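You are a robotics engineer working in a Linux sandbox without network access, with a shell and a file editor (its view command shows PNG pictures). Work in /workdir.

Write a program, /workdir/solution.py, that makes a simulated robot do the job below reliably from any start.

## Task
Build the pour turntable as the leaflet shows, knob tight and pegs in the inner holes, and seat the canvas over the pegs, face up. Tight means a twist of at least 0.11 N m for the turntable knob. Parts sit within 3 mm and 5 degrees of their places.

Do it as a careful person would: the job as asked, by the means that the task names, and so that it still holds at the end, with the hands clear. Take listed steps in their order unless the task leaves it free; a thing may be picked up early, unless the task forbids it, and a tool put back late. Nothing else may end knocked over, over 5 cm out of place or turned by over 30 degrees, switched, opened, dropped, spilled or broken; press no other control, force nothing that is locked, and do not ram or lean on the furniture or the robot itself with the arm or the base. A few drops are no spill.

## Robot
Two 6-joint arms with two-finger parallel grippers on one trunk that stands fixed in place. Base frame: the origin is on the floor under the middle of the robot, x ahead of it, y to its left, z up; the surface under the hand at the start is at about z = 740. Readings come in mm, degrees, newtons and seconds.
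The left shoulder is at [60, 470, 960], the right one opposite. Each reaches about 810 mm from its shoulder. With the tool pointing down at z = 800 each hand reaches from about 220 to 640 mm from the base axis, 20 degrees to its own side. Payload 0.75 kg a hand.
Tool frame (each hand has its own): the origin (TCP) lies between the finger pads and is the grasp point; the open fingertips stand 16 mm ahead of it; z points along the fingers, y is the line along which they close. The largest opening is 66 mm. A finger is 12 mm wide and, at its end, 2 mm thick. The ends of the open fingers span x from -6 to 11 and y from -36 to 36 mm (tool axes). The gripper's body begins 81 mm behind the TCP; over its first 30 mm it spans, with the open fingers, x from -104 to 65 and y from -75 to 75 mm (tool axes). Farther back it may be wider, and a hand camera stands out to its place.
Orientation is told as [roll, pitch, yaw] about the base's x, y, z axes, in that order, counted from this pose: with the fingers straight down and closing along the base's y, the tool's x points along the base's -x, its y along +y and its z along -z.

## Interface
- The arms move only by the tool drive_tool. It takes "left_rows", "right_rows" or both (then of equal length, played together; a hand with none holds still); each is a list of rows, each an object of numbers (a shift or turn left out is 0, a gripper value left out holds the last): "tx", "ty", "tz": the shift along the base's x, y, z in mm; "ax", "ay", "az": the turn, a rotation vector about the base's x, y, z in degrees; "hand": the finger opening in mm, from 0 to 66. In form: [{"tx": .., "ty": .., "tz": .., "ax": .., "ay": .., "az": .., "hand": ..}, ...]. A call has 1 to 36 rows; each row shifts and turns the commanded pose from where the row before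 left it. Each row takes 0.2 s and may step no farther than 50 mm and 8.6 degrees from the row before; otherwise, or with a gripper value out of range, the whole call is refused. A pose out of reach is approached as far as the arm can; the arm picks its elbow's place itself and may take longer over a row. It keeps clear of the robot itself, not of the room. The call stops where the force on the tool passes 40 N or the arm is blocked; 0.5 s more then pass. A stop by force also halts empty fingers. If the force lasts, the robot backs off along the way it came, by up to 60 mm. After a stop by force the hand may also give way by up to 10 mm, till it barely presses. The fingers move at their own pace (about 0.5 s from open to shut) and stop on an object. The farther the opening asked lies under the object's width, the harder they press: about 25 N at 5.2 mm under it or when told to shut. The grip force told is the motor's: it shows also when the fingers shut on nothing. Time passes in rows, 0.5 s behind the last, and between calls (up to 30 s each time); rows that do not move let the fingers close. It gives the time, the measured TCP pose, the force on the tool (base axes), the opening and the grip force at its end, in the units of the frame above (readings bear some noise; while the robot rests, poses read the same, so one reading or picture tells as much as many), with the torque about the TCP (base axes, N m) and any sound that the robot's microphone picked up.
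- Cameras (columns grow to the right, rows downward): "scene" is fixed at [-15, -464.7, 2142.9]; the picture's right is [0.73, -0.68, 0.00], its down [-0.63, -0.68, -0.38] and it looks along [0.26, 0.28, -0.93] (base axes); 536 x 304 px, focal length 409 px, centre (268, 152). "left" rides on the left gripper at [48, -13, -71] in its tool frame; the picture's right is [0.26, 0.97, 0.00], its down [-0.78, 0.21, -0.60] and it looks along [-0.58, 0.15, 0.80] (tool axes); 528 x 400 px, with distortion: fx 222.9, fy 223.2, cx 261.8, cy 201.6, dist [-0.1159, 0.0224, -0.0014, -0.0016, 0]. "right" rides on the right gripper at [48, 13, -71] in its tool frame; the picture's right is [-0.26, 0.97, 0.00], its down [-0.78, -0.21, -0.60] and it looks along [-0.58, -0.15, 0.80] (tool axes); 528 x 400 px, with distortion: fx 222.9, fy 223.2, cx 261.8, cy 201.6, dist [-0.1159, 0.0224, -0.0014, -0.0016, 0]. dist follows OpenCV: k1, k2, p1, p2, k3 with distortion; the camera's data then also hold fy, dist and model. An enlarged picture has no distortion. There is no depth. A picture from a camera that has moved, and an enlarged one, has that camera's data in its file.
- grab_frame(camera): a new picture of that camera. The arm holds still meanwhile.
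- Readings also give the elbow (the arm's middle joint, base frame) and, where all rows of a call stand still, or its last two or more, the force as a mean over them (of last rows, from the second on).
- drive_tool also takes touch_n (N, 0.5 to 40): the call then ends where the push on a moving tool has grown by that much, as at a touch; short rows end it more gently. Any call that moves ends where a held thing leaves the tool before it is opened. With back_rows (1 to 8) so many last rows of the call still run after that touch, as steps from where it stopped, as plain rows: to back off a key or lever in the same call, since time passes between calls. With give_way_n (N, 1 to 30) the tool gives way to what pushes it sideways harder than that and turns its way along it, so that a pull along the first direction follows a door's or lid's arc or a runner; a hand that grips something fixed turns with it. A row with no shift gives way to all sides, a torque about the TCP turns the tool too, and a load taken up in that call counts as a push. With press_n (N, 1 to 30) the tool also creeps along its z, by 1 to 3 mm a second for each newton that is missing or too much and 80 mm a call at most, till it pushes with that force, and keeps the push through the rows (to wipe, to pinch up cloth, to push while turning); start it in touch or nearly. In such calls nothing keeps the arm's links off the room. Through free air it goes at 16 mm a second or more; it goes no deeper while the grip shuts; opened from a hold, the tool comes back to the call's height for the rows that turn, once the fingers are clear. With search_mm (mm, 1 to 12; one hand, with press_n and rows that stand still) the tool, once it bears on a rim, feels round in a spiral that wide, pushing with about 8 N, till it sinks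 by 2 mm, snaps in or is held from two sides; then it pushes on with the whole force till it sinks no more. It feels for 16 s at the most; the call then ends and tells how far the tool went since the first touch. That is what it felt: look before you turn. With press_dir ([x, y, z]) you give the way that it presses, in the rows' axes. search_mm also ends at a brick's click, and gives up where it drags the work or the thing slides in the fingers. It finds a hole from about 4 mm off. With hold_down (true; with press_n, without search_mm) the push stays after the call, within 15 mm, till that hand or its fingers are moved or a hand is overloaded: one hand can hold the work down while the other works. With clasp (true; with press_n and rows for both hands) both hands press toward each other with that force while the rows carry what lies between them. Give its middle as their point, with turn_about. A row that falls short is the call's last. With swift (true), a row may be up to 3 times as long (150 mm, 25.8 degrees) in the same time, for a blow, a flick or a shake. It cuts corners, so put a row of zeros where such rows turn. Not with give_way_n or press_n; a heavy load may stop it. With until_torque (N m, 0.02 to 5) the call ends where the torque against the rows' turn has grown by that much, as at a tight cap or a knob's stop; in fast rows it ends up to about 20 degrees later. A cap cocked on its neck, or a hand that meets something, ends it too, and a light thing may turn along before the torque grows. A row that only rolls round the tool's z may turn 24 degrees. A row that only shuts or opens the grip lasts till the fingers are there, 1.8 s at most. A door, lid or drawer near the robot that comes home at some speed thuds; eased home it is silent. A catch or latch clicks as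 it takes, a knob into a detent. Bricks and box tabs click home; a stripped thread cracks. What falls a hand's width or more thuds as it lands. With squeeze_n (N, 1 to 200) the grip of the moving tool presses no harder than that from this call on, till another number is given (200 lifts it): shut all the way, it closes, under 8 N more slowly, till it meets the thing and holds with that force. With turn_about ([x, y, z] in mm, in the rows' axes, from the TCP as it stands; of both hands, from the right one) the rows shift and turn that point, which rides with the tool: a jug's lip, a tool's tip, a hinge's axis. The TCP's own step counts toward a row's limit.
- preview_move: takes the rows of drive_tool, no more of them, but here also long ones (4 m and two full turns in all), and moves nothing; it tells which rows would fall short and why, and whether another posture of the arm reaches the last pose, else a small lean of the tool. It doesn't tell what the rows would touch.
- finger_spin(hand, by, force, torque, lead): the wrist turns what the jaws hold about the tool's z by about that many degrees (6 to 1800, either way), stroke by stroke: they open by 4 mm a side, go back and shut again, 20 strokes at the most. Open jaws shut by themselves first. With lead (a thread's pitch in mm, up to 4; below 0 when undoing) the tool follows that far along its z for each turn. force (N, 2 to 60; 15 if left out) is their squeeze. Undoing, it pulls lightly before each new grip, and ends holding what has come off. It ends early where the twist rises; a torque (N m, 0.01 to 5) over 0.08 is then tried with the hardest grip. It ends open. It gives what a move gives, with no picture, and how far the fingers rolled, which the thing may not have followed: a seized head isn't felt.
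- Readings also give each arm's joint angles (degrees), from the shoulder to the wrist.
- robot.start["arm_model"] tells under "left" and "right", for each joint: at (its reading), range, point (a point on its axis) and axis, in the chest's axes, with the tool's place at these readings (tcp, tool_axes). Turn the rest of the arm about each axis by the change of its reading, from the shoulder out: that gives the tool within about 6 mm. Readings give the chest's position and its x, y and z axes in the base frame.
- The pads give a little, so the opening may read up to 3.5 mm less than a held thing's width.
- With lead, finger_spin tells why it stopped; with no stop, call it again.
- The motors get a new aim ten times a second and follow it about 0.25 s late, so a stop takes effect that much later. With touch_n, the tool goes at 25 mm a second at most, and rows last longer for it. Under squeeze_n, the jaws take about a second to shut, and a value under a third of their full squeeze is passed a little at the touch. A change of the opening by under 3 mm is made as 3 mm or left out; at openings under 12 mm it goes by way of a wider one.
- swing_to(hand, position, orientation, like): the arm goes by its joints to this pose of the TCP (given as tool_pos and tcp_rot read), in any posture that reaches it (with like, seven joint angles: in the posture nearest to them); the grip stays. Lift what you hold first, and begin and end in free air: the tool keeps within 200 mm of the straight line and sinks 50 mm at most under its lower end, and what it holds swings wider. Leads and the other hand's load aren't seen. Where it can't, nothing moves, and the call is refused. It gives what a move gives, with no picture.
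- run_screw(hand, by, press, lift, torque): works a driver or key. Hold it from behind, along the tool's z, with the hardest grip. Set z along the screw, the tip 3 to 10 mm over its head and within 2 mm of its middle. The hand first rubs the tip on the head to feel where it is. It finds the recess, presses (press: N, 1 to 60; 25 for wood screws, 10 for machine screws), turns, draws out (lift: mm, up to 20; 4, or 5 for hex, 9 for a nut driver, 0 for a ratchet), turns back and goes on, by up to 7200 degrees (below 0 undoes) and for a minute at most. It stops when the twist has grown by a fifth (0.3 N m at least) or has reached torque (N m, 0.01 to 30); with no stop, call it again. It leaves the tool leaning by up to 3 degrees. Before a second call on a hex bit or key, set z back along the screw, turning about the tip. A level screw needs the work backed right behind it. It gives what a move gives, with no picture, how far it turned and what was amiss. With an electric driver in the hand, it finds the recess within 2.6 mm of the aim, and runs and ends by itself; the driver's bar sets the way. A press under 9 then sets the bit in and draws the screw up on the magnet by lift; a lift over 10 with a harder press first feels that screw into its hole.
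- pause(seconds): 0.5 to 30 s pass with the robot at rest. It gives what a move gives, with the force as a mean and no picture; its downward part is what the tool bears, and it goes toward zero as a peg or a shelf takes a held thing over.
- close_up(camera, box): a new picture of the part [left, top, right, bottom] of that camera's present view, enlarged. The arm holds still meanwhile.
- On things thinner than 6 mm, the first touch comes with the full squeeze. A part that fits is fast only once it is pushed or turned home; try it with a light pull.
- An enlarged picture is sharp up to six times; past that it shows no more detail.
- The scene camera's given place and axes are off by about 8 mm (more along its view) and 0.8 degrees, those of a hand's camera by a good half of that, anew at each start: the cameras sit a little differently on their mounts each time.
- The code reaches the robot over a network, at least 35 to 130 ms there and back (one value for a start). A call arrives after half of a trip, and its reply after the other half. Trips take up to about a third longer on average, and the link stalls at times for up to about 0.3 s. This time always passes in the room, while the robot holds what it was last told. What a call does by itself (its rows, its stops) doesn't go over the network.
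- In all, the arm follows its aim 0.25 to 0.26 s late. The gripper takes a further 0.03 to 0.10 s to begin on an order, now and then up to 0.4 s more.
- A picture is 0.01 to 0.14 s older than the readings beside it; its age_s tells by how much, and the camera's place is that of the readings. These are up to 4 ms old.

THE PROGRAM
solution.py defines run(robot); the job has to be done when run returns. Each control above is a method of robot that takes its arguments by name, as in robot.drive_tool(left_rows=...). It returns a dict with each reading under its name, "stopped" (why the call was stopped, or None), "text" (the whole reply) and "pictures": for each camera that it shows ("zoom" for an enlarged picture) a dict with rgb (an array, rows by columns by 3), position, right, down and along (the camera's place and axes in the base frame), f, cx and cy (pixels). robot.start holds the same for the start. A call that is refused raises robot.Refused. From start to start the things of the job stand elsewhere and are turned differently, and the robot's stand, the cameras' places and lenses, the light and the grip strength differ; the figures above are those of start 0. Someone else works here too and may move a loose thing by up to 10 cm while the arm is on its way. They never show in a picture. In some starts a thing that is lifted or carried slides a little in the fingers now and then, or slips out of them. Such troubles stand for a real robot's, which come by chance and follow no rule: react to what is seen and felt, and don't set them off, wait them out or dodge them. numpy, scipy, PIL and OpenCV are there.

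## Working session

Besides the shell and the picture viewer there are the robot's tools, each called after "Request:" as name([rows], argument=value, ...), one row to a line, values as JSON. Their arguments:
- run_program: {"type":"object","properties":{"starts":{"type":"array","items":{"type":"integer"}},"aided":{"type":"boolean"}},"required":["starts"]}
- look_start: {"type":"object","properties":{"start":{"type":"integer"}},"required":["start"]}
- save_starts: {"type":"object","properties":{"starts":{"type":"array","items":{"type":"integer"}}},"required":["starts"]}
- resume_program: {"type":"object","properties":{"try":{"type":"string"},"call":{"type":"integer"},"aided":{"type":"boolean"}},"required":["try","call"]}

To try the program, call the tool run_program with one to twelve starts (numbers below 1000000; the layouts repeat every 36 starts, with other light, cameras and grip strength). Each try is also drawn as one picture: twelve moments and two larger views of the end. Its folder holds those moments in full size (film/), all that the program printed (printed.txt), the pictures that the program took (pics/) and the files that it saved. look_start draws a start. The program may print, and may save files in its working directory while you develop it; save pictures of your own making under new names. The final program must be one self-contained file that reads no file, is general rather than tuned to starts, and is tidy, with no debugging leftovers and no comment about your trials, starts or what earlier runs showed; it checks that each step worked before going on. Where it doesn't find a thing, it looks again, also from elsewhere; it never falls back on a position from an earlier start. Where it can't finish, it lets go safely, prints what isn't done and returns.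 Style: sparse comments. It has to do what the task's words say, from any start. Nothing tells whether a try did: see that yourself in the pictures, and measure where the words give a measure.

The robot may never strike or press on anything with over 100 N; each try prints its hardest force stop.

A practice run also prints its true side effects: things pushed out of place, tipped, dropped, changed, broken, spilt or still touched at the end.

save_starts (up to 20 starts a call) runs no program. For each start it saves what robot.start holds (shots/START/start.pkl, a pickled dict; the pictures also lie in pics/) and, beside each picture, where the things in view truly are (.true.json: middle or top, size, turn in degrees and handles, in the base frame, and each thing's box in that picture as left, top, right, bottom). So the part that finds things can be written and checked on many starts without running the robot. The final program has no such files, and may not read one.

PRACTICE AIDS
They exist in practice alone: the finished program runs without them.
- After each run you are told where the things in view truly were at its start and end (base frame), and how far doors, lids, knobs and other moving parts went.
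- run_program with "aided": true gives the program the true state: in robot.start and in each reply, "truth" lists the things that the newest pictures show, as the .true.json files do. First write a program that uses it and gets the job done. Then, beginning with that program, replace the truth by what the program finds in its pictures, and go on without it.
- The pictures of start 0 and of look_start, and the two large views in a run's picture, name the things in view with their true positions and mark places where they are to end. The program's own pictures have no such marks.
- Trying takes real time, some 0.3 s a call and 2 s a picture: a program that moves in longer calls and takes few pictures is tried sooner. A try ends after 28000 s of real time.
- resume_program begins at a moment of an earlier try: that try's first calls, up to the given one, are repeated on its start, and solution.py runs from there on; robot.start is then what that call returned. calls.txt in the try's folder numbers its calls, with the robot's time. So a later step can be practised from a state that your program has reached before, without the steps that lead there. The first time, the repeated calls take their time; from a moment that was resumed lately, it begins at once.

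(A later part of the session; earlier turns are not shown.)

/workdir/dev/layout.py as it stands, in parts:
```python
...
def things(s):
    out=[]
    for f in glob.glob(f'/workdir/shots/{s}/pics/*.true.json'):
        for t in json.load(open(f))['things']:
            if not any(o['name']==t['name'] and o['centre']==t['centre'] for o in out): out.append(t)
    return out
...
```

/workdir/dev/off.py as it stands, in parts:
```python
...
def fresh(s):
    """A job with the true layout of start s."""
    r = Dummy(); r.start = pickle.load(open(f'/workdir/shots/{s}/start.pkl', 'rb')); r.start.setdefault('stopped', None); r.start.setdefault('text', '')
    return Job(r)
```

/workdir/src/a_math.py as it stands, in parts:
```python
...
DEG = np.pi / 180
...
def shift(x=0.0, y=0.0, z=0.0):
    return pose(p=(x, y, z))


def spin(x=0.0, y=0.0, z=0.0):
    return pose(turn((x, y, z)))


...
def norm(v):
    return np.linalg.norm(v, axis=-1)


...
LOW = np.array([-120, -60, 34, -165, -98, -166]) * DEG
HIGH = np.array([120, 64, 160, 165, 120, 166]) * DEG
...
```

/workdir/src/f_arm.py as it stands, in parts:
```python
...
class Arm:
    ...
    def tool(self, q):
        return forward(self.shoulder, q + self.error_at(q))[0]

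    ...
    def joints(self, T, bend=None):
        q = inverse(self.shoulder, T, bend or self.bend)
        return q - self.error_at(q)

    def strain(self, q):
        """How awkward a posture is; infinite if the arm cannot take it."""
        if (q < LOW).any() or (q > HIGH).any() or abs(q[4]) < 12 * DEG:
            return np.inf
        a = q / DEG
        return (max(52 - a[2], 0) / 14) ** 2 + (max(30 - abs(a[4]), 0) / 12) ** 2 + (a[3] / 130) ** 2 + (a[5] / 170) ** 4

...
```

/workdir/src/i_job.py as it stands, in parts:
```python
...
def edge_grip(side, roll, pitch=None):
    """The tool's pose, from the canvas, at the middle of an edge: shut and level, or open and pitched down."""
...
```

```bash
cd /workdir && cat dev/hooks.py dev/off.py dev/p1.py dev/layout.py; ls runs; ls runs/027_start9 runs/026_start1 | head -60
```

```text
# ================================================================ dev hooks
import pickle as _pk, time as _time, traceback as _tb, os as _os
np.set_printoptions(precision=1, suppress=True, linewidth=200)
_NM = {'base': 'turntable base', 'bearing': 'thrust bearing', 'hub': 'turntable hub', 'blue arm': 'blue turntable arm', 'silver arm': 'silver turntable arm',
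       'collar': 'brass collar', 'peg': 'canvas peg', 'canvas': 'class canvas', 'knob': 'turntable knob'}
_H = {'base': 50, 'bearing': 6, 'hub': 16.5, 'blue arm': 6, 'silver arm': 6, 'collar': 6, 'peg': 22, 'canvas': 8.5, 'knob': 7}
_S = dict(n=0, truth=[], f=None, depth=0, pic=None, k=0, clock=0, fits=[], t0=_time.time(), job=None, last=None)
def _log(*a):
    _S['f'].write(f"{_S['n']:4d} " + ' ' * _S['depth'] + ' '.join(str(x) for x in a) + '\n'); _S['f'].flush()
def _err(kind, T):
    c = [t for t in _S['truth'] if t['name'] == _NM.get(kind)]
    if not c: return ''
    m = apply(T, (0, 0, _H[kind])); t = min(c, key=lambda t: norm(m - t['centre']))
    per = 180 if 'arm' in kind else 90 if kind in ('hub', 'canvas') else 0
    return f"err {m - t['centre']}" + (f" yaw {wrap(yaw_of(T) / DEG - t['yaw'], per):.1f}" if per else '') + f" tilt {tilt_of(T) / DEG:.1f}/{t['tilt']}"
class _Robot:
    def __init__(s, r): s._r = r; s.start = r.start; s.Refused = r.Refused; _S['truth'] = r.start.get('truth', [])
    def __getattr__(s, name):
        f = getattr(s._r, name)
        def call(**k):
            t0 = _time.time()
            try: r = f(**k); _S['in'] = _S.get('in', 0) + _time.time() - t0
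            except s._r.Refused as e: _log('REFUSED', name, e); raise
            _S['n'] += 1; _S['clock'] = r.get('clock', _S['clock']); _S['last'] = r
            if r.get('truth'): _S['truth'] = r['truth']
            if r.get('stopped'): _log('STOPPED', r['stopped'])
            extra = [l for l in r['text'].split('\n') if any(w in l.lower() for w in ('sound', 'heard', 'thud', 'click', 'short', 'left the', 'slip'))]
            if extra or name == 'finger_spin': _log('TEXT', extra if name != 'finger_spin' else [l for l in r['text'].split('\n') if not l.startswith(('left_', 'right_', 'chest', 'truth'))][:6])
            return r
        return call
def _wrap(cls, name, after=None, before=None):
    f = getattr(cls, name)
    def g(s, *a, **k):
        if before: _log(name, before(s, *a, **k)); _S['depth'] += 1
        try: r = f(s, *a, **k)
        except Trouble as e:
            if not getattr(e, 'seen', 0): _log('TROUBLE', e); e.seen = 1
            raise
        finally: _S['depth'] -= bool(before)
        if after:
            t = after(s, r, *a, **k)
            if t: _log(name, t)
        return r
    setattr(cls, name, g)
_locate = locate
def locate(picture, shape, expected, cov, hidden):
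    fit = _locate(picture, shape, expected, cov, hidden); _S['fits'].append((picture, shape, expected, cov, hidden, fit)); return fit
def _overlay(kind):
    fits, _S['fits'] = _S['fits'], []
    if not fits: return 'no picture'
    picture, shape, expected, cov, hidden, fit = max(fits, key=lambda f: f[5].share if f[5] else -1)
    im = cv2.resize(picture.rgb[..., ::-1], None, fx=1.5, fy=1.5, interpolation=cv2.INTER_CUBIC); keep = None
    for T, col in ((expected, (0, 0, 255)),) + (((fit.pose, (0, 255, 0)),) if fit else ()):
        P = apply(T, shape.seen_from(inv(T)[:3, 3])[0]); hid = hidden(P); uv = (picture.project(P[~hid]) + .5) * 1.5 - .5
        for u, v in uv[::1 if col[1] else 3]: cv2.circle(im, (int(np.clip(u, -99, 9999) * 16), int(np.clip(v, -99, 9999) * 16)), 12, col, -1, cv2.LINE_AA, 4)
    _os.makedirs('ov', exist_ok=True); nm = f"ov/{_S['n']:04d}_{kind.replace(' ', '')}"
    cv2.imwrite(nm + '.jpg', im)
    T = fit.pose if fit else expected; P = shape.edges_from(inv(T)[:3, 3])[0]
    _pk.dump(dict(rgb=picture.rgb, f=picture.f, centre=picture.centre, expected=expected, cov=cov, pose=fit and fit.pose, share=fit and fit.share, kind=kind,
                  hiders=getattr(hidden, 'others', None)), open(nm + '.pkl', 'wb'))
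    return f"share {fit.share:.2f} n {fit.count} d {norm(fit.pose[:3, 3]):.0f} off {norm(gap(expected, fit.pose)[3:]):.1f}" if fit else 'no fit'
_hider = Worker.hider
def _hider2(s, arm, q, thing):
    h = _hider(s, arm, q, thing); o = h.__closure__[0].cell_contents
    names = {id(v): k for k, v in SHAPES.items()}
    h.others = [(M, names.get(id(sh), round(arm.width)), g) for M, sh, g in o]; return h
Worker.hider = _hider2
_wrap(Worker, 'see', lambda s, r, arm, thing, *a, **k: f"{arm.name[0]} {thing.kind} {_overlay(thing.kind)} " + (_err(thing.kind, r.pose) if r else 'FAILED') +
      (f" moved {gap(thing.local, inv(arm.pose) @ r.pose) * (57.3, 57.3, 57.3, 1, 1, 1)}" if r and thing.holder is arm else ''))
_wrap(Worker, 'see_fingers', lambda s, r, arm: f"{_overlay('fingers')} cam {arm.errors[12:] * (57.3, 57.3, 57.3, 1, 1, 1)}")
_wrap(Worker, 'learn', lambda s, r, arm, thing, *a, **k: f"{thing.kind} {thing.pose[:3, 3]} {_err(thing.kind, thing.pose)}")
_wrap(Worker, 'calibrate', lambda s, r, arm, *a: f"{arm.name} dq {arm.errors[:6] / DEG} sag {(arm.errors[6:12] / DEG).round(2).tolist()}", lambda s, arm, *a: arm.name)
_wrap(Worker, 'read_map', lambda s, r, *a: ' '.join(f"{t.kind[:4]}{t.middle[:2].round().astype(int).tolist() if t.known else '?'}" for t in s.world.things if t.kind not in ('platform', 'battens') and t.holder is None))
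_wrap(Worker, 'inspect', None, lambda s, t: t.kind)
_lean = lambda T: np.degrees(np.arccos(-T[2, 2]))
_wrap(Handler, 'plan', lambda s, r, thing, *a, **k: f"{thing.kind} " + (f"{r.arm.name} cost {r.cost:.1f} lean {_lean(r.tool):.0f} open {r.opening} q {(r.arm.joints(r.tool, 1) / DEG).round()} -> {r.goal[:3, 3].round()} q {(r.arm.joints(r.goal @ inv(thing.pose) @ r.tool, 1) / DEG).round()}" if r else 'none'))
_wrap(Handler, 'take', lambda s, r, thing, hold: f"width {hold.arm.width}")
_wrap(Handler, 'move_aside', None, lambda s, t, *a: t.kind)
_note = Arm.note
def _note2(s, reply):
    aim = getattr(s, 'aim', None); r = _note(s, reply)
    if aim is not None: _S.setdefault('joints', []).append((_S['n'], s.side, inverse(s.shoulder, aim, s.bend), s.q, s.want, s.force, _S['clock'], s.held and s.held.kind))
    return r
Arm.note = _note2
_creep = Arm.creep
def _creep2(s, T, point, way=-UP, **k):
    t = []; play = s.play
    def play2(*a, **kk):
        r = play(*a, **kk); e = s.miss(T, point); ah = e[3:] @ way
        t.append((ah, norm(e[3:] - ah * way), -s.force @ way, norm(s.force - (s.force @ way) * way), norm(e[:3]) / DEG)); return r
    s.play = play2
    try: r = _creep(s, T, point, way, **k)
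    finally: del s.play
    if t:
        t = np.array(t); g = k.get('guided', 0); i = max(np.searchsorted(-t[:, 0], -g) - 1, 0); f = lambda v: ' '.join(f'{x:.1f}' for x in v)
        _log(f"creep -> {r:.1f} n {len(t)} entry: lat {f(t[max(i - 2, 0):i + 1, 1])} ang {t[i, 4]:.1f} F0 {np.median(t[:i + 1, 2]):.1f} after: maxlat {t[i:, 1].max():.1f} maxFxy {t[i:, 3].max():.1f} maxF {t[i:-2, 2].max(initial=0):.1f} end F {f(t[-3:, 2])}")
        _S.setdefault('creeps', []).append((_S['n'], t))
    return r
Arm.creep = _creep2
_rub = Arm.rub
def _rub2(s, point, *a, **k):
    t = []; play = s.play; p0 = apply(s.pose, point)
    def play2(*a, **kk):
        r = play(*a, **kk); d = apply(s.pose, point) - p0; t.append(f'({d[0]:.1f},{d[1]:.1f},{d[2]:.1f}|{s.force[2]:.0f})'); return r
    s.play = play2
    try: r = _rub(s, point, *a, **k)
    finally: del s.play
    _log('rub', r, ' '.join(t)); return r
Arm.rub = _rub2
_wrap(Job, 'attempt', None, lambda s, step, *a, **k: f"{step.__name__} {[getattr(x, 'kind', x) for x in a]} t={_S['clock']:.0f} real={_time.time() - _S['t0']:.0f}")
_wrap(Job, 'base_spot', lambda s, r: f"{s.part['base'].pose[:2, 3]} -> {r[0]} {[t.kind for t in r[1]]}")
_wrap(Job, 'twist', lambda s, r, arm: f"{r} q6 {arm.q[5] / DEG:.0f} Tz {arm.torque[2]} F {arm.force} {tr('knob', 'base')}")
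_wrap(Job, 'turn_table', None, lambda s, a: a / DEG)
_init = Job.__init__
def _init2(s, robot): _init(s, robot); _S['job'] = s
Job.__init__ = _init2
import io as _io, base64 as _b64, zlib as _zl
def _save(job):
    class P(_pk.Pickler):
        def persistent_id(s, o):
            if o is job.robot: return 'robot'
            if isinstance(o, type) and globals().get(o.__name__) is o: return 'g:' + o.__name__
            if isinstance(o, Shape): return 's:' + next(k for k, v in SHAPES.items() if v is o)
    slim = lambda p: dict(p, rgb=np.zeros(p['rgb'].shape, np.uint8))
    for arm in job.arms: arm.lens = slim(arm.lens)
    f = _io.BytesIO(); P(f).dump((job, {k: slim(p) for k, p in job.robot.start['pictures'].items()}, _S['n']))
    open(f"state_{_S['n']:04d}.bin", 'wb').write(_zl.compress(f.getvalue()))
def _load(robot, data):
    class U(_pk.Unpickler):
        def persistent_load(s, i): return robot if i == 'robot' else globals()[i[2:]] if i[0] == 'g' else SHAPES[i[2:]]
    job, pictures, _S['n'] = U(_io.BytesIO(_zl.decompress(data))).load()
    robot.start = dict(robot.start, pictures=pictures); _S['job'] = job
    return job
def resumed(robot): return _load(robot, _b64.b64decode(_STATE))
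_attempt = Job.attempt
def _attempt2(s, *a, **k): _save(s); return _attempt(s, *a, **k)
Job.attempt = _attempt2
def shot(arm, name, P=None, margin=25):
    pic, _ = arm.snap(apply(arm.pose, [(0, 0, 10), (10, 20, 16), (-10, -20, 16)]) if P is None else P, margin)
    if pic: cv2.imwrite(f"x_{_S['n']:04d}_{name}.jpg", pic.rgb[..., ::-1])
def tr(*names): return [(t['centre'], t['yaw'], t['tilt']) for name in names for t in _S['truth'] if t['name'] == _NM[name]]
_run = run
def run(robot):
    _S.update(n=0, depth=0, t0=_time.time(), f=open('log.txt', 'w'))
    try: globals().get('experiment', _run)(_Robot(robot))
    except Exception as e: _log('CRASH', repr(e), [(f.name, f.lineno) for f in _tb.extract_tb(e.__traceback__) if f.name != 'g']); print(repr(e)[:200])
    if _S['job']: _save(_S['job'])
    _pk.dump(_S.pop('joints', 0), open('joints.pkl', 'wb')); _pk.dump(_S.pop('creeps', 0), open('creeps.pkl', 'wb'))
    _log('END', f"t={_S['clock']:.0f} real={_time.time() - _S['t0']:.0f} in calls {_S['in']:.0f}")
import sys, pickle, types, time
sys.path.insert(0, '/workdir/dev')
import glob
exec(''.join(open(f).read() for f in sorted(glob.glob('/workdir/src/*.py'))) + open('/workdir/dev/hooks.py').read())
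_S['f'] = sys.stdout
import layout
class Dummy:
    start = {}
    class Refused(Exception): pass
def state(path): return _load(Dummy(), open(path, 'rb').read())
def fresh(s):
    """A job with the true layout of start s."""
    r = Dummy(); r.start = pickle.load(open(f'/workdir/shots/{s}/start.pkl', 'rb')); r.start.setdefault('stopped', None); r.start.setdefault('text', '')
    return Job(r)
exec(open('/workdir/dev/off.py').read())
print(edge_grip(0, 90), edge_grip(0, 90, 14))
for run in ('026_start1', '027_start9', '027_start6'):
  job = state(sorted(glob.glob(f'/workdir/runs/{run}/state*'))[-1])
  for peg in job.pegs: peg.fix(None, None)
  for (bar, x), peg in zip(job.free_holes(), job.pegs): peg.fix(bar, shift(x, 0, 12 - STEM))
  for a in range(0, 90, 15):
    job.part['hub'].local = job.part['hub'].local @ spin(z=15 * DEG); t0 = time.time()
    h = job.canvas_plan()
    print(run, round(yaw_of(job.part['blue arm'].pose) / DEG) % 90, h and (round(h.cost, 1), job.left.joints(h.tool, 1) / DEG, job.left.joints(h.goal @ job.canvas_grip, 1) / DEG), round(time.time() - t0, 1))
import json, glob, numpy as np, cv2, sys
def things(s):
    out=[]
    for f in glob.glob(f'/workdir/shots/{s}/pics/*.true.json'):
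        for t in json.load(open(f))['things']:
            if not any(o['name']==t['name'] and o['centre']==t['centre'] for o in out): out.append(t)
    return out
if __name__=='__main__':
    tiles=[]; k=0.3
    col={'turntable base':(140,120,40),'thrust bearing':(160,160,160),'turntable hub':(30,110,240),'blue turntable arm':(230,80,0),'silver turntable arm':(150,150,150),'brass collar':(0,190,220),'canvas peg':(200,0,200),'class canvas':(100,100,100),'turntable knob':(0,0,0),'turntable leaflet':(0,160,0)}
    for s in range(24):
        im=np.full((220,390,3),255,np.uint8)
        P=lambda x,y:(int((600-y)*k),int((860-x)*k))
        for y in (470,-470): cv2.circle(im,P(60,y),int(590*k),(200,220,255),1)
        line=f'{s}:'
        for t in things(s):
            x,y,z=t['centre']; n=t['name']
            if 'arm' in n or 'class' in n or 'leaf' in n:
                a=np.radians(t['yaw']); u=np.array([np.cos(a),np.sin(a)]); v=np.array([-u[1],u[0]])
                cv2.polylines(im,[np.array([P(*(np.array([x,y])+i*u*t['size'][0]/2+j*v*t['size'][1]/2)) for i,j in ((1,1),(1,-1),(-1,-1),(-1,1))])],True,col[n],2)
            else: cv2.circle(im,P(x,y),int(t['size'][0]/2*k),(0,0,255) if t['tilt'] else col[n],-1)
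            if t['tilt']: line+=f' TILT {n} {t["centre"]} {t["yaw"]} {t["tilt"]}'
            if n=='turntable base': line+=f' base {x,y} R {np.hypot(x-60,y+470):.0f} L {np.hypot(x-60,y-470):.0f}'
            if n=='class canvas': line+=f' canvas {x,y} {t["yaw"]}'
        print(line, 'pegs',sum(t['name']=='canvas peg' for t in things(s)))
        cv2.putText(im,str(s),(3,15),0,.5,(0,0,0)); cv2.rectangle(im,(0,0),(389,219),(0,0,0)); tiles.append(im)
    cv2.imwrite('view/a.png',np.vstack([np.hstack(tiles[i:i+4]) for i in range(0,24,4)]))
002_start1
003_start0
004_start0
006_start0
007_start0
007_start2
008_start0
008_start1
008_start2
008_start3
008_start5
008_start7
009_start0
010_start3
011_start3
012_start3
013_start0
013_start1
013_start10
013_start11
013_start2
013_start3
013_start4
013_start5
013_start6
013_start7
013_start8
013_start9
014_start17
015_start17
016_start17
017_start17
018_start17
019_start17
020_start17
021_start17
022_start1
022_start6
023_start1
023_start6
024_start1
025_start1
025_start9
026_start1
027_start11
027_start6
027_start9
runs/026_start1:
calls.txt
creeps.pkl
film
film.png
joints.pkl
log.txt
ov
pics
printed.txt
solution.py
state_0439.bin
state_0447.bin
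state_0492.bin
state_0494.bin
x_0436_tight.jpg
x_0438_open.jpg
x_0493_peg.jpg

runs/027_start9:
calls.txt
creeps.pkl
film
film.png
joints.pkl
log.txt
ov
pics
printed.txt
solution.py
state_0042.bin
state_0061.bin
state_0129.bin
state_0191.bin
state_0242.bin
state_0303.bin
state_0351.bin
state_0460.bin
state_0502.bin
```

```bash
cd /workdir && cat src/b_vision.py src/d_survey.py
```

```text
# ---------------------------------------------------------------- pictures and outline fitting

class Picture:
    """An enlarged, undistorted picture."""

    def __init__(self, data):
        self.rgb = np.asarray(data['rgb'])
        self.size = np.array(self.rgb.shape[1::-1])
        self.f = np.array([data['f'], data.get('fy', data['f'])])
        self.centre = np.array([data['cx'], data['cy']]) - 0.5
        self.told = axes_pose(data['right'], data['down'], data['along'], data['position'])
        self.smooth = cv2.GaussianBlur(np.sqrt(self.rgb.astype(np.float32) + 4), (0, 0), 0.9)
        self.edge_maps = {}

    def project(self, P):
        return P[..., :2] / np.maximum(P[..., 2:], 1.0) * self.f + self.centre

    def holds(self, uv, margin=4):
        return ((uv > margin) & (uv < self.size - 1 - margin)).all(-1)

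    def outline(self, T, P, D):
        """Pixels and normals of edge points P that run along D."""
        C = apply(T, P)
        uv = self.project(C)
        return uv, unit(self.project(C + 0.05 * D @ T[:3, :3].T) - uv)[:, ::-1] * (1, -1)

    def edges(self, uv, normal, reach):
        """Offset along each normal, and strength, of the likeliest edge."""
        t = np.arange(-reach - 2, reach + 2.01, 0.5)
        lines = uv[:, None] + t[:, None] * normal[:, None]
        along = normal[:, None, ::-1] * (1, -1)
        profile = np.mean([cv2.remap(self.smooth, (lines + k * along).astype(np.float32), None, cv2.INTER_CUBIC,
                                     borderMode=cv2.BORDER_REPLICATE) for k in (-2, 0, 2)], 0)
        g = norm(profile[:, 2:] - profile[:, :-2])
        peak = (g[:, 1:-1] >= g[:, :-2]) & (g[:, 1:-1] > g[:, 2:])
        score = peak * np.sqrt(g[:, 1:-1]) * np.exp(-0.5 * (t[2:-2] / (0.8 * reach)) ** 2)
        i, k = score.argmax(1) + 1, np.arange(len(uv))
        a, b, c = g[k, i - 1], g[k, i], g[k, i + 1]
        found = score.max(1) > 0
        return found * (t[i + 1] + 0.25 * (a - c) / np.minimum(a - 2 * b + c, -1e-6)), found * b

    def edge_map(self, cell):
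        """Edge strength in twelve directions on a grid of that many pixels."""
        if cell not in self.edge_maps:
            w, h = self.size // cell
            small = cv2.resize(self.smooth[:h * cell, :w * cell], (w, h), interpolation=cv2.INTER_AREA)
            small = cv2.GaussianBlur(small, (0, 0), 0.7)
            gx, gy = (cv2.Sobel(small, cv2.CV_32F, a, 1 - a) / 8 for a in (1, 0))
            xx, xy, yy = (gx * gx).sum(2), (gx * gy).sum(2), (gy * gy).sum(2)
            maps = []
            for u, v in zip(np.cos(np.arange(12) * np.pi / 12), np.sin(np.arange(12) * np.pi / 12)):
                across = np.maximum(xx * u * u + 2 * xy * u * v + yy * v * v, 0)
                g = np.maximum(np.sqrt(across) - 1.5 * np.sqrt(np.maximum(xx + yy - across, 0)), 0)
                maps.append(g / (g + 0.2))
            self.edge_maps[cell] = np.array(maps, np.float32)
        return self.edge_maps[cell]


class Fit:
    """A shape's pose in the camera's frame, drawn onto the edges of a picture."""

    def __init__(self, picture, shape, T, expected, prior, hidden, reach):
        self.share, self.count, self.info = 0.0, 0, np.zeros((6, 6))
        tolerance = np.hypot(0.9, 0.2 * picture.f[0] / norm(T[:3, 3]))
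        for reach in np.geomspace(max(reach, 3 * tolerance), 2 * tolerance, 5):
            P, D = shape.seen_from(inv(T)[:3, 3])
            uv, normal = picture.outline(T, P, D)
            keep = picture.holds(uv) & ~hidden(apply(T, P))
            if keep.sum() < 20:
                return
            P, uv, normal = P[keep], uv[keep], normal[keep]
            offset, strength = picture.edges(uv, normal, reach)
            target = uv + offset[:, None] * normal
            for k in range(4):
                C = apply(T, P)
                miss = ((picture.project(C) - target) * normal).sum(1)
                g = normal * picture.f / C[:, 2:]
                g = np.c_[g, -(g * C[:, :2]).sum(1) / C[:, 2]] @ T[:3, :3]
                J = np.c_[np.cross(P, g), g]
                scale = max(tolerance / 2, reach / 3 / (1 + k))
                weight = 0.3 * np.clip(strength / 0.2, 0, 1) / (scale ** 2 + miss ** 2)
                self.info = J.T @ (weight[:, None] * J)
                T = T @ step(-np.linalg.solve(self.info + prior, J.T @ (weight * miss) + prior @ gap(expected, T)))
        off = gap(expected, T)
        self.pose, self.count = T, len(P)
        self.share = np.mean(np.clip(strength / 0.12, 0, 1) ** 2 * np.exp(-0.5 * (miss / tolerance) ** 2))
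        self.share -= 0.003 * off @ prior @ off


def slide_match(picture, uv, normal, cell, cells):
    """Best score, and shift in pixels, of an outline that is slid over the edge map."""
    maps = picture.edge_map(cell)
    ij = np.round((uv + 0.5) / cell - 0.5).astype(int)
    ways = np.round(np.arctan2(normal[:, 1], normal[:, 0]) / np.pi * 12).astype(int) % 12
    d = np.arange(-cells, cells + 1)
    rows, cols = np.clip(ij[:, 1:] + d, 0, maps.shape[1] - 1), np.clip(ij[:, :1] + d, 0, maps.shape[2] - 1)
    score = maps[ways[:, None, None], rows[:, :, None], cols[:, None, :]].mean(0)
    score -= 0.03 * (d[:, None] ** 2 + d ** 2) / cells ** 2
    j, i = np.unravel_index(score.argmax(), score.shape)
    return score[j, i], np.array([d[i], d[j]]) * cell


def locate(picture, shape, expected, cov, hidden):
    """The best Fit within the spread cov of the expected pose, or None."""
    P, D = shape.seen_from(inv(expected)[:3, 3])
    uv = picture.project(apply(expected, P))
    keep = picture.holds(uv, -20) & ~hidden(apply(expected, P))
    if keep.sum() < 20:
        return None
    keep = np.flatnonzero(keep)[::1 + keep.sum() // 160]
    P, D, uv = P[keep], D[keep], uv[keep]
    draws = np.random.default_rng(0).normal(size=(150, 6)) @ np.linalg.cholesky(cov).T * 1.2
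    draws[0] = 0
    poses = [expected @ step(x) for x in draws]
    moves = np.array([picture.project(apply(T, P)) - uv for T in poses])
    shifts = moves.mean(1)
    radius = 2.6 * shifts.std(0).max() + 5
    warp = np.sqrt((norm(moves - shifts[:, None]) ** 2).mean())
    cell = int(np.clip(max(radius / 28, warp / 4), 2, 5))
    trials = []
    for T, moved in list(zip(poses, shifts))[:int(np.clip(10 * (warp / cell) ** 2, 6, 150))]:
        at, normal = picture.outline(T, P, D)
        score, slid = slide_match(picture, at - moved, normal, cell, int(min(radius, 240) / cell) + 1)
        depth = apply(T, P)[:, 2].mean()
        trials.append((score, shift(*((slid - moved) / picture.f * depth)) @ T))
    trials.sort(key=lambda trial: -trial[0])
    prior = np.linalg.inv(cov)
    best = max((Fit(picture, shape, T, expected, prior, hidden, 3 * cell) for _, T in trials[:5]),
               key=lambda fit: fit.share)
    return best if best.share > 0 else None


# ---------------------------------------------------------------- finding things on the table

CELL, CORNER, MAP_SIZE, MAP_Z = 2.0, np.array([150.0, -760.0]), (375, 690), TABLE + 12
# Log red and log blue over green, counted from the table's colour.
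COLOURS = {'table': (0, 0), 'teal': (-0.3, 0.2), 'blue': (-0.7, 0.65), 'orange': (0.85, -0.5),
           'brass': (0.3, -0.7), 'wood': (0.39, -0.24), 'grey': (0.09, 0.13)}
# Colour, length, width (none if round) and height of what shows from above.
LOOKS = {'canvas': ('white', 203, 203, 60), 'base': ('teal', 160, 0, 15), 'hub': ('orange', 110, 0, 8),
         'blue arm': ('blue', 260, 21, 9), 'silver arm': ('white', 260, 21, 10), 'rack': ('wood', 200, 32, 12),
         'collar': ('brass', 26, 0, 9), 'knob': ('dark', 35, 0, 9), 'bearing': ('white', 34, 0, 11),
         'peg': ('white', 24, 0, 24)}


def tones(rgb):
    """Colour and brightness against the table's, or None where no table shows."""
    log = np.log(cv2.GaussianBlur(rgb.astype(np.float32), (0, 0), 0.8) + 3)
    red, blue, light = log[..., 0] - log[..., 1], log[..., 2] - log[..., 1], log.max(2)
    table = (np.abs(red + blue + 0.26) < 0.14) & (np.abs(red + 0.03) < 0.2) & (light > 4)
    if table.mean() < 0.05:
        return None
    out = np.dstack([red, blue, light])
    return out - np.median(out[table], axis=0)


def patch(length, width, yaw, reach, x=0.0):
    u, v = np.mgrid[-reach:reach + 1, -reach:reach + 1] * CELL
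    u, v = u * np.cos(yaw) + v * np.sin(yaw) - x, v * np.cos(yaw) - u * np.sin(yaw)
    inside = np.minimum(length / 2 - np.abs(u), width / 2 - np.abs(v)) if width else length / 2 - np.hypot(u, v)
    return np.clip(inside / CELL + 0.5, 0, 1).astype(np.float32)


def mean_over(image, area):
    return cv2.filter2D(image, -1, area / area.sum(), borderType=cv2.BORDER_CONSTANT)


class TableMap:
    """The table from above, sorted by colour, made of pictures that were taken from one place."""

    def __init__(self, pictures, camera):
        self.eye = camera[:3, 3]
        xy = np.moveaxis(np.indices(MAP_SIZE), 0, -1) * CELL + CORNER
        self.points = np.dstack([xy, np.full(MAP_SIZE, MAP_Z)])
        tone, self.seen = np.zeros(MAP_SIZE + (3,), np.float32), np.zeros(MAP_SIZE, bool)
        C = apply(inv(camera), self.points)
        for picture in pictures:
            uv, toned = picture.project(C), tones(picture.rgb)
            if toned is not None:
                inside = picture.holds(uv, 1) & (C[..., 2] > 1)
                tone[inside] = cv2.remap(toned, uv.astype(np.float32), None, cv2.INTER_LINEAR)[inside]
                self.seen |= inside
        nearest = np.argmin([norm(tone[..., :2] - colour) for colour in COLOURS.values()], axis=0)
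        self.light = np.ascontiguousarray(tone[..., 2])
        masks = {name: nearest == k for k, name in enumerate(COLOURS)}
        masks['dark'] = (masks['grey'] | masks['table']) & (self.light < -0.42)
        masks['white'] = masks['grey'] & (self.light > -0.3)
        masks['table'] &= ~masks['dark'] & self.seen
        masks['orange'] |= masks['wood']
        top = cv2.findNonZero(cv2.morphologyEx(masks['table'].astype(np.uint8), cv2.MORPH_OPEN, np.ones((15, 15))))
        if top is not None:
            self.seen &= cv2.fillConvexPoly(np.zeros(MAP_SIZE, np.uint8), cv2.convexHull(top), 1) > 0
        self.masks = {name: (mask & self.seen).astype(np.float32) for name, mask in masks.items()}

    def blank(self, shape, T, grow=4.0, ground=True):
        """Leave out what a known thing covers."""
        P = apply(inv(T), self.points[::2, ::2].reshape(-1, 3))
        eye = apply(inv(T), self.eye)
        near = norm(np.cross(unit(P - eye), eye)) < shape.radius + grow
        covered = np.zeros(len(P), np.uint8)
        covered[near] = shape.hides(eye, P[near] + (P[near] - eye) * 11 / (self.eye[2] - MAP_Z), grow)
        self.wipe(cv2.resize(covered.reshape(self.points[::2, ::2].shape[:2]), MAP_SIZE[::-1]) > 0, ground)

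    def blank_clutter(self):
        """Leave out everything big that is still there."""
        other = (self.seen & (self.masks['table'] == 0) & (self.masks['wood'] == 0)).astype(np.uint8)
        big = cv2.morphologyEx(other, cv2.MORPH_OPEN, cv2.getStructuringElement(cv2.MORPH_ELLIPSE, (37, 37)))
        self.wipe(cv2.dilate(big, np.ones((21, 21))) > 0, False)

    def wipe(self, covered, ground):
        for name, mask in self.masks.items():
            mask[covered] = ground and name == 'table'
        self.seen[covered] &= ground

    def pose_at(self, score, yaw, height):
        i, j = np.unravel_index(score.argmax(), score.shape)
        p = self.eye + (self.points[i, j] - self.eye) * (self.eye[2] - TABLE - height) / (self.eye[2] - MAP_Z)
        return shift(p[0], p[1], TABLE) @ spin(z=yaw)

    def leaflet(self):
        """The pose of the middle of the leaflet's front edge."""
        other = (self.seen & (self.masks['table'] == 0)).astype(np.float32)
        best = (0.6, None)
        for yaw in np.arange(-24, 25, 3) * DEG:
            inside = patch(40, 420, yaw, 125, 20)
            score = (mean_over(other, inside) - 0.5 * mean_over(other, patch(16, 420, yaw, 125, -8))
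                     - 0.5 * mean_over(other, patch(40, 470, yaw, 125, 20) - inside)) * (self.points[..., 0] > 450)
            if score.max() > best[0]:
                best = (score.max(), self.pose_at(score, yaw, 3))
        return best[1]

    def find(self, kind):
        """Score and pose of the best match for that kind of thing."""
        colour, length, width, height = LOOKS[kind]
        scale = (self.eye[2] - MAP_Z) / (self.eye[2] - TABLE - height)
        length, width, mask = length * scale, width * scale, self.masks[colour]
        reach = int(np.hypot(length, width) / 2 / CELL) + 9
        yaws = [0] if not width else np.arange(-45, 45, 3) if width == length else np.arange(-90, 90, 3)
        best = (0, None)
        for yaw in np.array(yaws) * DEG:
            inside = patch(length, width, yaw, reach)
            around = patch(length + 20, width and width + 20, yaw, reach) - inside
            score = mean_over(mask, inside) - mean_over(mask + ~self.seen, around)
            if kind == 'bearing':
                bore = patch(8, 0, 0, reach)
                depth = mean_over(self.light, inside - patch(14, 0, 0, reach)) - mean_over(self.light, bore)
                score = (score + 0.1) * np.clip(depth / 0.35, 0, 1)
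            if length < 50:
                ground = self.masks['table'] + self.masks['wood']
                score *= np.clip(mean_over(ground, patch(length + 40, 0, 0, reach + 5) - np.pad(inside, 5)) / 0.55, 0, 1)
            if score.max() > best[0]:
                best = (score.max(), self.pose_at(score, yaw, height))
        return best

    def take(self, kind):
        """Find a thing and leave it out from then on."""
        score, T = self.find(kind)
        if score < (0.3 if kind == 'peg' else 0.45):
            return None
        if kind == 'canvas':
            T = T @ shift(z=CANVAS_REST)
        if kind != 'rack':
            self.blank(SHAPES[kind], T, 5.0 if kind in ('peg', 'canvas') else 3.0)
        return T
```

```bash
cd /workdir && python3 dev/layout.py; python3 - <<'E'
import sys; sys.path.insert(0,'dev')
import layout
for t in layout.things(9): print(t)
E
```

```text
0: base (501.0, -198.0) R 518 L 800 canvas (465.0, 160.0) -90.0 pegs 4
1: base (393.0, 32.0) R 602 L 550 canvas (415.0, 260.0) -90.0 pegs 4
2: base (507.0, -143.0) R 554 L 759 TILT canvas peg [375.0, 215.0, 751.0] -91.0 90 canvas (515.0, 160.0) -90.0 pegs 4
3: base (601.0, -158.0) R 625 L 829 canvas (515.0, 160.0) -90.0 pegs 4
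4: base (435.0, 68.0) R 656 L 550 canvas (415.0, 360.0) -90.0 pegs 2
5: base (450.0, -9.0) R 604 L 618 canvas (515.0, 310.0) -90.0 pegs 4
6: base (484.0, -90.0) R 569 L 702 canvas (515.0, 210.0) -90.0 pegs 4
7: base (480.0, 78.0) R 690 L 575 canvas (465.0, 310.0) -90.0 pegs 4
8: base (507.0, -11.0) R 641 L 657 canvas (415.0, 260.0) -90.0 pegs 4
9: base (567.0, -87.0) R 635 L 753 canvas (515.0, 210.0) -90.0 pegs 4
10: base (515.0, 8.0) R 660 L 648 canvas (465.0, 210.0) -90.0 pegs 4
11: base (425.0, 26.0) R 616 L 575 TILT canvas peg [287.0, 328.0, 751.0] 94.0 90 canvas (415.0, 260.0) -90.0 pegs 4
12: base (560.0, -238.0) R 551 L 867 canvas (565.0, 210.0) -90.0 pegs 4
13: base (547.0, 26.0) R 695 L 659 canvas (465.0, 260.0) -90.0 pegs 4
14: base (341.0, 47.0) R 588 L 508 canvas (415.0, 360.0) -90.0 pegs 4
15: base (539.0, -18.0) R 659 L 684 TILT canvas peg [444.0, 179.0, 751.0] -92.0 90 canvas (565.0, 210.0) -90.0 pegs 4
16: base (577.0, 7.0) R 703 L 694 TILT canvas peg [282.0, 400.0, 751.0] -90.0 90 canvas (515.0, 310.0) -90.0 pegs 4
17: base (443.0, -101.0) R 532 L 688 canvas (465.0, 310.0) -90.0 pegs 4
18: base (590.0, -156.0) R 616 L 820 canvas (565.0, 160.0) -90.0 pegs 4
19: base (407.0, -21.0) R 567 L 601 canvas (465.0, 310.0) -90.0 pegs 4
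20: base (454.0, -48.0) R 577 L 651 canvas (415.0, 260.0) -90.0 pegs 4
21: base (557.0, -82.0) R 631 L 743 TILT canvas peg [346.0, 176.0, 751.0] 91.0 90 canvas (465.0, 160.0) -90.0 pegs 4
22: base (390.0, -27.0) R 552 L 597 TILT canvas peg [359.0, 198.0, 751.0] -94.0 90 canvas (465.0, 210.0) -90.0 pegs 4
23: base (590.0, 23.0) R 724 L 693 canvas (515.0, 260.0) -90.0 pegs 4
{'name': 'turntable base', 'centre': [567.0, -87.0, 790.0], 'size': [160.0, 160.0, 100.0], 'yaw': 49.0, 'tilt': 0, 'foot_top_z': [740.0, 840.0], 'box': [243, 122, 286, 164]}
{'name': 'thrust bearing', 'centre': [399.0, -178.0, 746.0], 'size': [34.0, 34.0, 12.0], 'yaw': 157.0, 'tilt': 0, 'foot_top_z': [740.0, 752.0], 'box': [295, 176, 305, 186]}
{'name': 'turntable hub', 'centre': [635.0, -325.0, 756.0], 'size': [110.0, 110.0, 33.0], 'yaw': -57.0, 'tilt': 0, 'foot_top_z': [740.0, 773.0], 'box': [307, 101, 336, 128]}
{'name': 'blue turntable arm', 'centre': [327.0, -435.0, 746.0], 'size': [260.0, 20.0, 12.0], 'yaw': -101.0, 'tilt': 0, 'foot_top_z': [740.0, 752.0], 'box': [337, 179, 410, 188]}
{'name': 'silver turntable arm', 'centre': [399.0, -439.0, 746.0], 'size': [260.0, 20.0, 12.0], 'yaw': -89.0, 'tilt': 0, 'foot_top_z': [740.0, 752.0], 'box': [334, 154, 404, 176]}
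{'name': 'brass collar', 'centre': [454.0, -408.0, 746.0], 'size': [26.0, 26.0, 12.0], 'yaw': 163.0, 'tilt': 0, 'foot_top_z': [740.0, 752.0], 'box': [352, 149, 360, 157]}
{'name': 'canvas peg', 'centre': [416.0, 373.0, 762.0], 'size': [23.0, 23.0, 44.0], 'yaw': 153.0, 'tilt': 0, 'foot_top_z': [740.0, 784.0], 'box': [141, 206, 150, 214]}
{'name': 'canvas peg', 'centre': [287.0, 237.0, 762.0], 'size': [23.0, 23.0, 44.0], 'yaw': 43.0, 'tilt': 0, 'foot_top_z': [740.0, 784.0], 'box': [187, 234, 195, 241]}
{'name': 'canvas peg', 'centre': [352.0, 80.0, 762.0], 'size': [23.0, 23.0, 44.0], 'yaw': -171.0, 'tilt': 0, 'foot_top_z': [740.0, 784.0], 'box': [229, 205, 236, 212]}
{'name': 'canvas peg', 'centre': [434.0, -264.0, 762.0], 'size': [23.0, 23.0, 44.0], 'yaw': -6.0, 'tilt': 0, 'foot_top_z': [740.0, 784.0], 'box': [317, 161, 324, 169]}
{'name': 'class canvas', 'centre': [515.0, 210.0, 793.0], 'size': [203.0, 203.0, 17.0], 'yaw': -90.0, 'tilt': 0, 'foot_top_z': [785.0, 802.0], 'box': [152, 137, 217, 205]}
{'name': 'turntable knob', 'centre': [640.0, -481.0, 747.0], 'size': [34.0, 34.0, 14.0], 'yaw': -16.0, 'tilt': 0, 'foot_top_z': [740.0, 754.0]}
```

View /workdir/start0/pics/000_left.png

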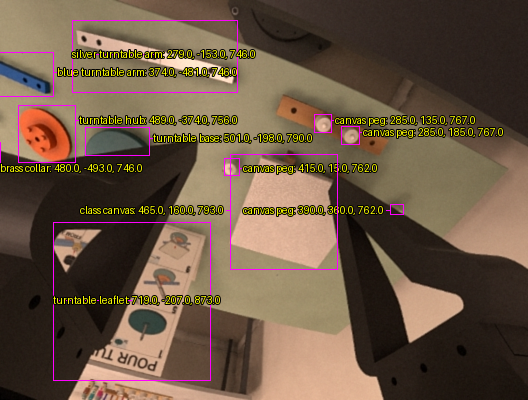

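```bash
cd /workdir && cat > dev/p2.py <<'E'
exec(open('/workdir/dev/off.py').read())
# left arm strain over canvas edge grips, plain kinematics
job = fresh(0); arm = job.left
for name, xy, z, yaws in (('pick', (415,260), 785, [0]), ('pick', (465,160), 785, [0]), ('pick', (565,210), 785, [0]), ('pick', (415,360), 785, [0]), ('pick', (515,310), 785, [0]), ('put', (430,-70), 843, range(0, 90, 15))):
  for yaw in yaws:
    for side in range(0, 360, 90):
      for roll in (-90, 90):
        T = shift(*xy, z) @ spin(z=yaw * DEG) @ edge_grip(side, roll, 14 if name == 'pick' else None)
        for bend in (1, -1):
            q = arm.joints(T, bend)
            if norm(arm.tool(q)[:3, 3] - T[:3, 3]) < 1 and (q[:3] > LOW[:3]).all() and (q[:3] < HIGH[:3]).all(): print(name, xy, yaw, 'side', side, 'roll', roll, 'bend', bend, (q / DEG).round(), round(arm.strain(q), 1))
E
python3 dev/p2.py | grep -v "inf" | head -90
```

```text
pick (415, 260) 0 side 0 roll -90 bend 1 [-68.  38. 144. 113.  77.  88.] 0.8
pick (415, 260) 0 side 0 roll -90 bend -1 [-68.  38. 144. -67. -77. -92.] 0.4
pick (415, 260) 0 side 0 roll 90 bend 1 [-69.  38. 142. 111.  76. -90.] 0.8
pick (415, 260) 0 side 0 roll 90 bend -1 [-69.  38. 142. -69. -76.  90.] 0.4
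pick (415, 260) 0 side 270 roll -90 bend 1 [ 10.  44. 114. -76.  81.  68.] 0.4
pick (415, 260) 0 side 270 roll -90 bend -1 [  10.   44.  114.  104.  -81. -112.] 0.8
pick (415, 260) 0 side 270 roll 90 bend 1 [  10.   43.  116.  -76.   80. -111.] 0.5
pick (415, 260) 0 side 270 roll 90 bend -1 [ 10.  43. 116. 104. -80.  69.] 0.7
pick (465, 160) 0 side 0 roll -90 bend 1 [-66.  42. 121. 109.  70. 107.] 0.9
pick (465, 160) 0 side 0 roll -90 bend -1 [-66.  42. 121. -71. -70. -73.] 0.3
pick (465, 160) 0 side 0 roll 90 bend 1 [-67.  42. 119. 108.  69. -72.] 0.7
pick (465, 160) 0 side 0 roll 90 bend -1 [-67.  42. 119. -72. -69. 108.] 0.5
pick (465, 160) 0 side 270 roll -90 bend 1 [ -5.  48. 103. -88.  75.  59.] 0.5
pick (465, 160) 0 side 270 roll -90 bend -1 [  -5.   48.  103.   92.  -75. -121.] 0.8
pick (465, 160) 0 side 270 roll 90 bend 1 [  -6.   47.  105.  -88.   75. -119.] 0.7
pick (465, 160) 0 side 270 roll 90 bend -1 [ -6.  47. 105.  92. -75.  61.] 0.5
pick (565, 210) 0 side 0 roll -90 bend 1 [-48.  42. 118. 127.  63. 106.] 1.1
pick (565, 210) 0 side 0 roll -90 bend -1 [-48.  42. 118. -53. -63. -74.] 0.2
pick (565, 210) 0 side 0 roll 90 bend 1 [-49.  43. 117. 125.  63. -73.] 1.0
pick (565, 210) 0 side 0 roll 90 bend -1 [-49.  43. 117. -55. -63. 107.] 0.3
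pick (565, 210) 0 side 270 roll -90 bend 1 [  1.  59.  73. -79.  81.  42.] 0.4
pick (565, 210) 0 side 270 roll -90 bend -1 [   1.   59.   73.  101.  -81. -138.] 1.0
pick (565, 210) 0 side 270 roll 90 bend 1 [   1.   58.   76.  -79.   81. -136.] 0.8
pick (565, 210) 0 side 270 roll 90 bend -1 [  1.  58.  76. 101. -81.  44.] 0.6
pick (415, 360) 0 side 0 roll -90 bend 1 [-52.  44. 159. 131.  91.  72.] 1.0
pick (415, 360) 0 side 0 roll -90 bend -1 [ -52.   44.  159.  -49.  -91. -108.] 0.3
pick (415, 360) 0 side 0 roll 90 bend 1 [ -54.   43.  158.  128.   89. -107.] 1.1
pick (415, 360) 0 side 0 roll 90 bend -1 [-54.  43. 158. -52. -89.  73.] 0.2
pick (415, 360) 0 side 90 roll -90 bend 1 [-47.  61.  70.  45. 112. 124.] 0.4
pick (415, 360) 0 side 90 roll 90 bend 1 [-47.  62.  68.  46. 113. -55.] 0.1
pick (415, 360) 0 side 270 roll -90 bend 1 [ 24.  46. 107. -62.  88.  65.] 0.3
pick (415, 360) 0 side 270 roll -90 bend -1 [  24.   46.  107.  118.  -88. -115.] 1.0
pick (415, 360) 0 side 270 roll 90 bend 1 [  25.   45.  109.  -62.   88. -113.] 0.4
pick (415, 360) 0 side 270 roll 90 bend -1 [ 25.  45. 109. 118. -88.  67.] 0.8
pick (515, 310) 0 side 0 roll -90 bend 1 [-40.  38. 140. 140.  75.  91.] 1.2
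pick (515, 310) 0 side 0 roll -90 bend -1 [-40.  38. 140. -40. -75. -89.] 0.2
pick (515, 310) 0 side 0 roll 90 bend 1 [-42.  38. 139. 138.  74. -88.] 1.2
pick (515, 310) 0 side 0 roll 90 bend -1 [-42.  38. 139. -42. -74.  92.] 0.2
pick (515, 310) 0 side 270 roll -90 bend 1 [ 14.  54.  85. -71.  88.  51.] 0.3
pick (515, 310) 0 side 270 roll -90 bend -1 [  14.   54.   85.  109.  -88. -129.] 1.0
pick (515, 310) 0 side 270 roll 90 bend 1 [  14.   53.   88.  -71.   88. -128.] 0.6
pick (515, 310) 0 side 270 roll 90 bend -1 [ 14.  53.  88. 109. -88.  52.] 0.7
put (430, -70) 0 side 270 roll -90 bend 1 [ -34.   53.   91. -119.   71.   59.] 0.8
put (430, -70) 0 side 270 roll -90 bend -1 [ -34.   53.   91.   61.  -71. -121.] 0.5
put (430, -70) 0 side 270 roll 90 bend 1 [ -35.   52.   93. -120.   71. -120.] 1.1
put (430, -70) 0 side 270 roll 90 bend -1 [-35.  52.  93.  60. -71.  60.] 0.2
put (430, -70) 15 side 270 roll -90 bend 1 [ -41.   48.  105. -143.   68.   74.] 1.2
put (430, -70) 15 side 270 roll -90 bend -1 [ -41.   48.  105.   37.  -68. -106.] 0.2
put (430, -70) 15 side 270 roll 90 bend 1 [ -42.   47.  106. -144.   68. -105.] 1.4
put (430, -70) 15 side 270 roll 90 bend -1 [-42.  47. 106.  36. -68.  75.] 0.1
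put (430, -70) 30 side 270 roll -90 bend -1 [-51.  45. 112.   9. -68. -94.] 0.1
put (430, -70) 30 side 270 roll 90 bend -1 [-53.  45. 112.   8. -68.  87.] 0.1
put (430, -70) 45 side 270 roll -90 bend 1 [-63.  46. 111. 161.  68.  98.] 1.6
put (430, -70) 45 side 270 roll -90 bend -1 [-63.  46. 111. -19. -68. -82.] 0.1
put (430, -70) 45 side 270 roll 90 bend 1 [-64.  46. 110. 159.  67. -82.] 1.6
put (430, -70) 45 side 270 roll 90 bend -1 [-64.  46. 110. -21. -67.  98.] 0.1
put (430, -70) 60 side 270 roll -90 bend 1 [-72.  49. 102. 134.  69. 111.] 1.2
put (430, -70) 60 side 270 roll -90 bend -1 [-72.  49. 102. -46. -69. -69.] 0.2
put (430, -70) 60 side 270 roll 90 bend 1 [-73.  49. 100. 132.  68. -68.] 1.1
put (430, -70) 60 side 270 roll 90 bend -1 [-73.  49. 100. -48. -68. 112.] 0.3
put (430, -70) 75 side 180 roll -90 bend 1 [ -31.   62.   68. -100.   78.   42.] 0.6
put (430, -70) 75 side 180 roll -90 bend -1 [ -31.   62.   68.   80.  -78. -138.] 0.8
put (430, -70) 75 side 180 roll 90 bend 1 [ -31.   61.   72. -101.   78. -136.] 1.0
put (430, -70) 75 side 180 roll 90 bend -1 [-31.  61.  72.  79. -78.  44.] 0.4
put (430, -70) 75 side 270 roll -90 bend 1 [-78.  55.  85. 111.  73. 126.] 1.0
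put (430, -70) 75 side 270 roll -90 bend -1 [-78.  55.  85. -69. -73. -54.] 0.3
put (430, -70) 75 side 270 roll 90 bend 1 [-79.  56.  83. 110.  73. -52.] 0.7
put (430, -70) 75 side 270 roll 90 bend -1 [-79.  56.  83. -70. -73. 128.] 0.6
```

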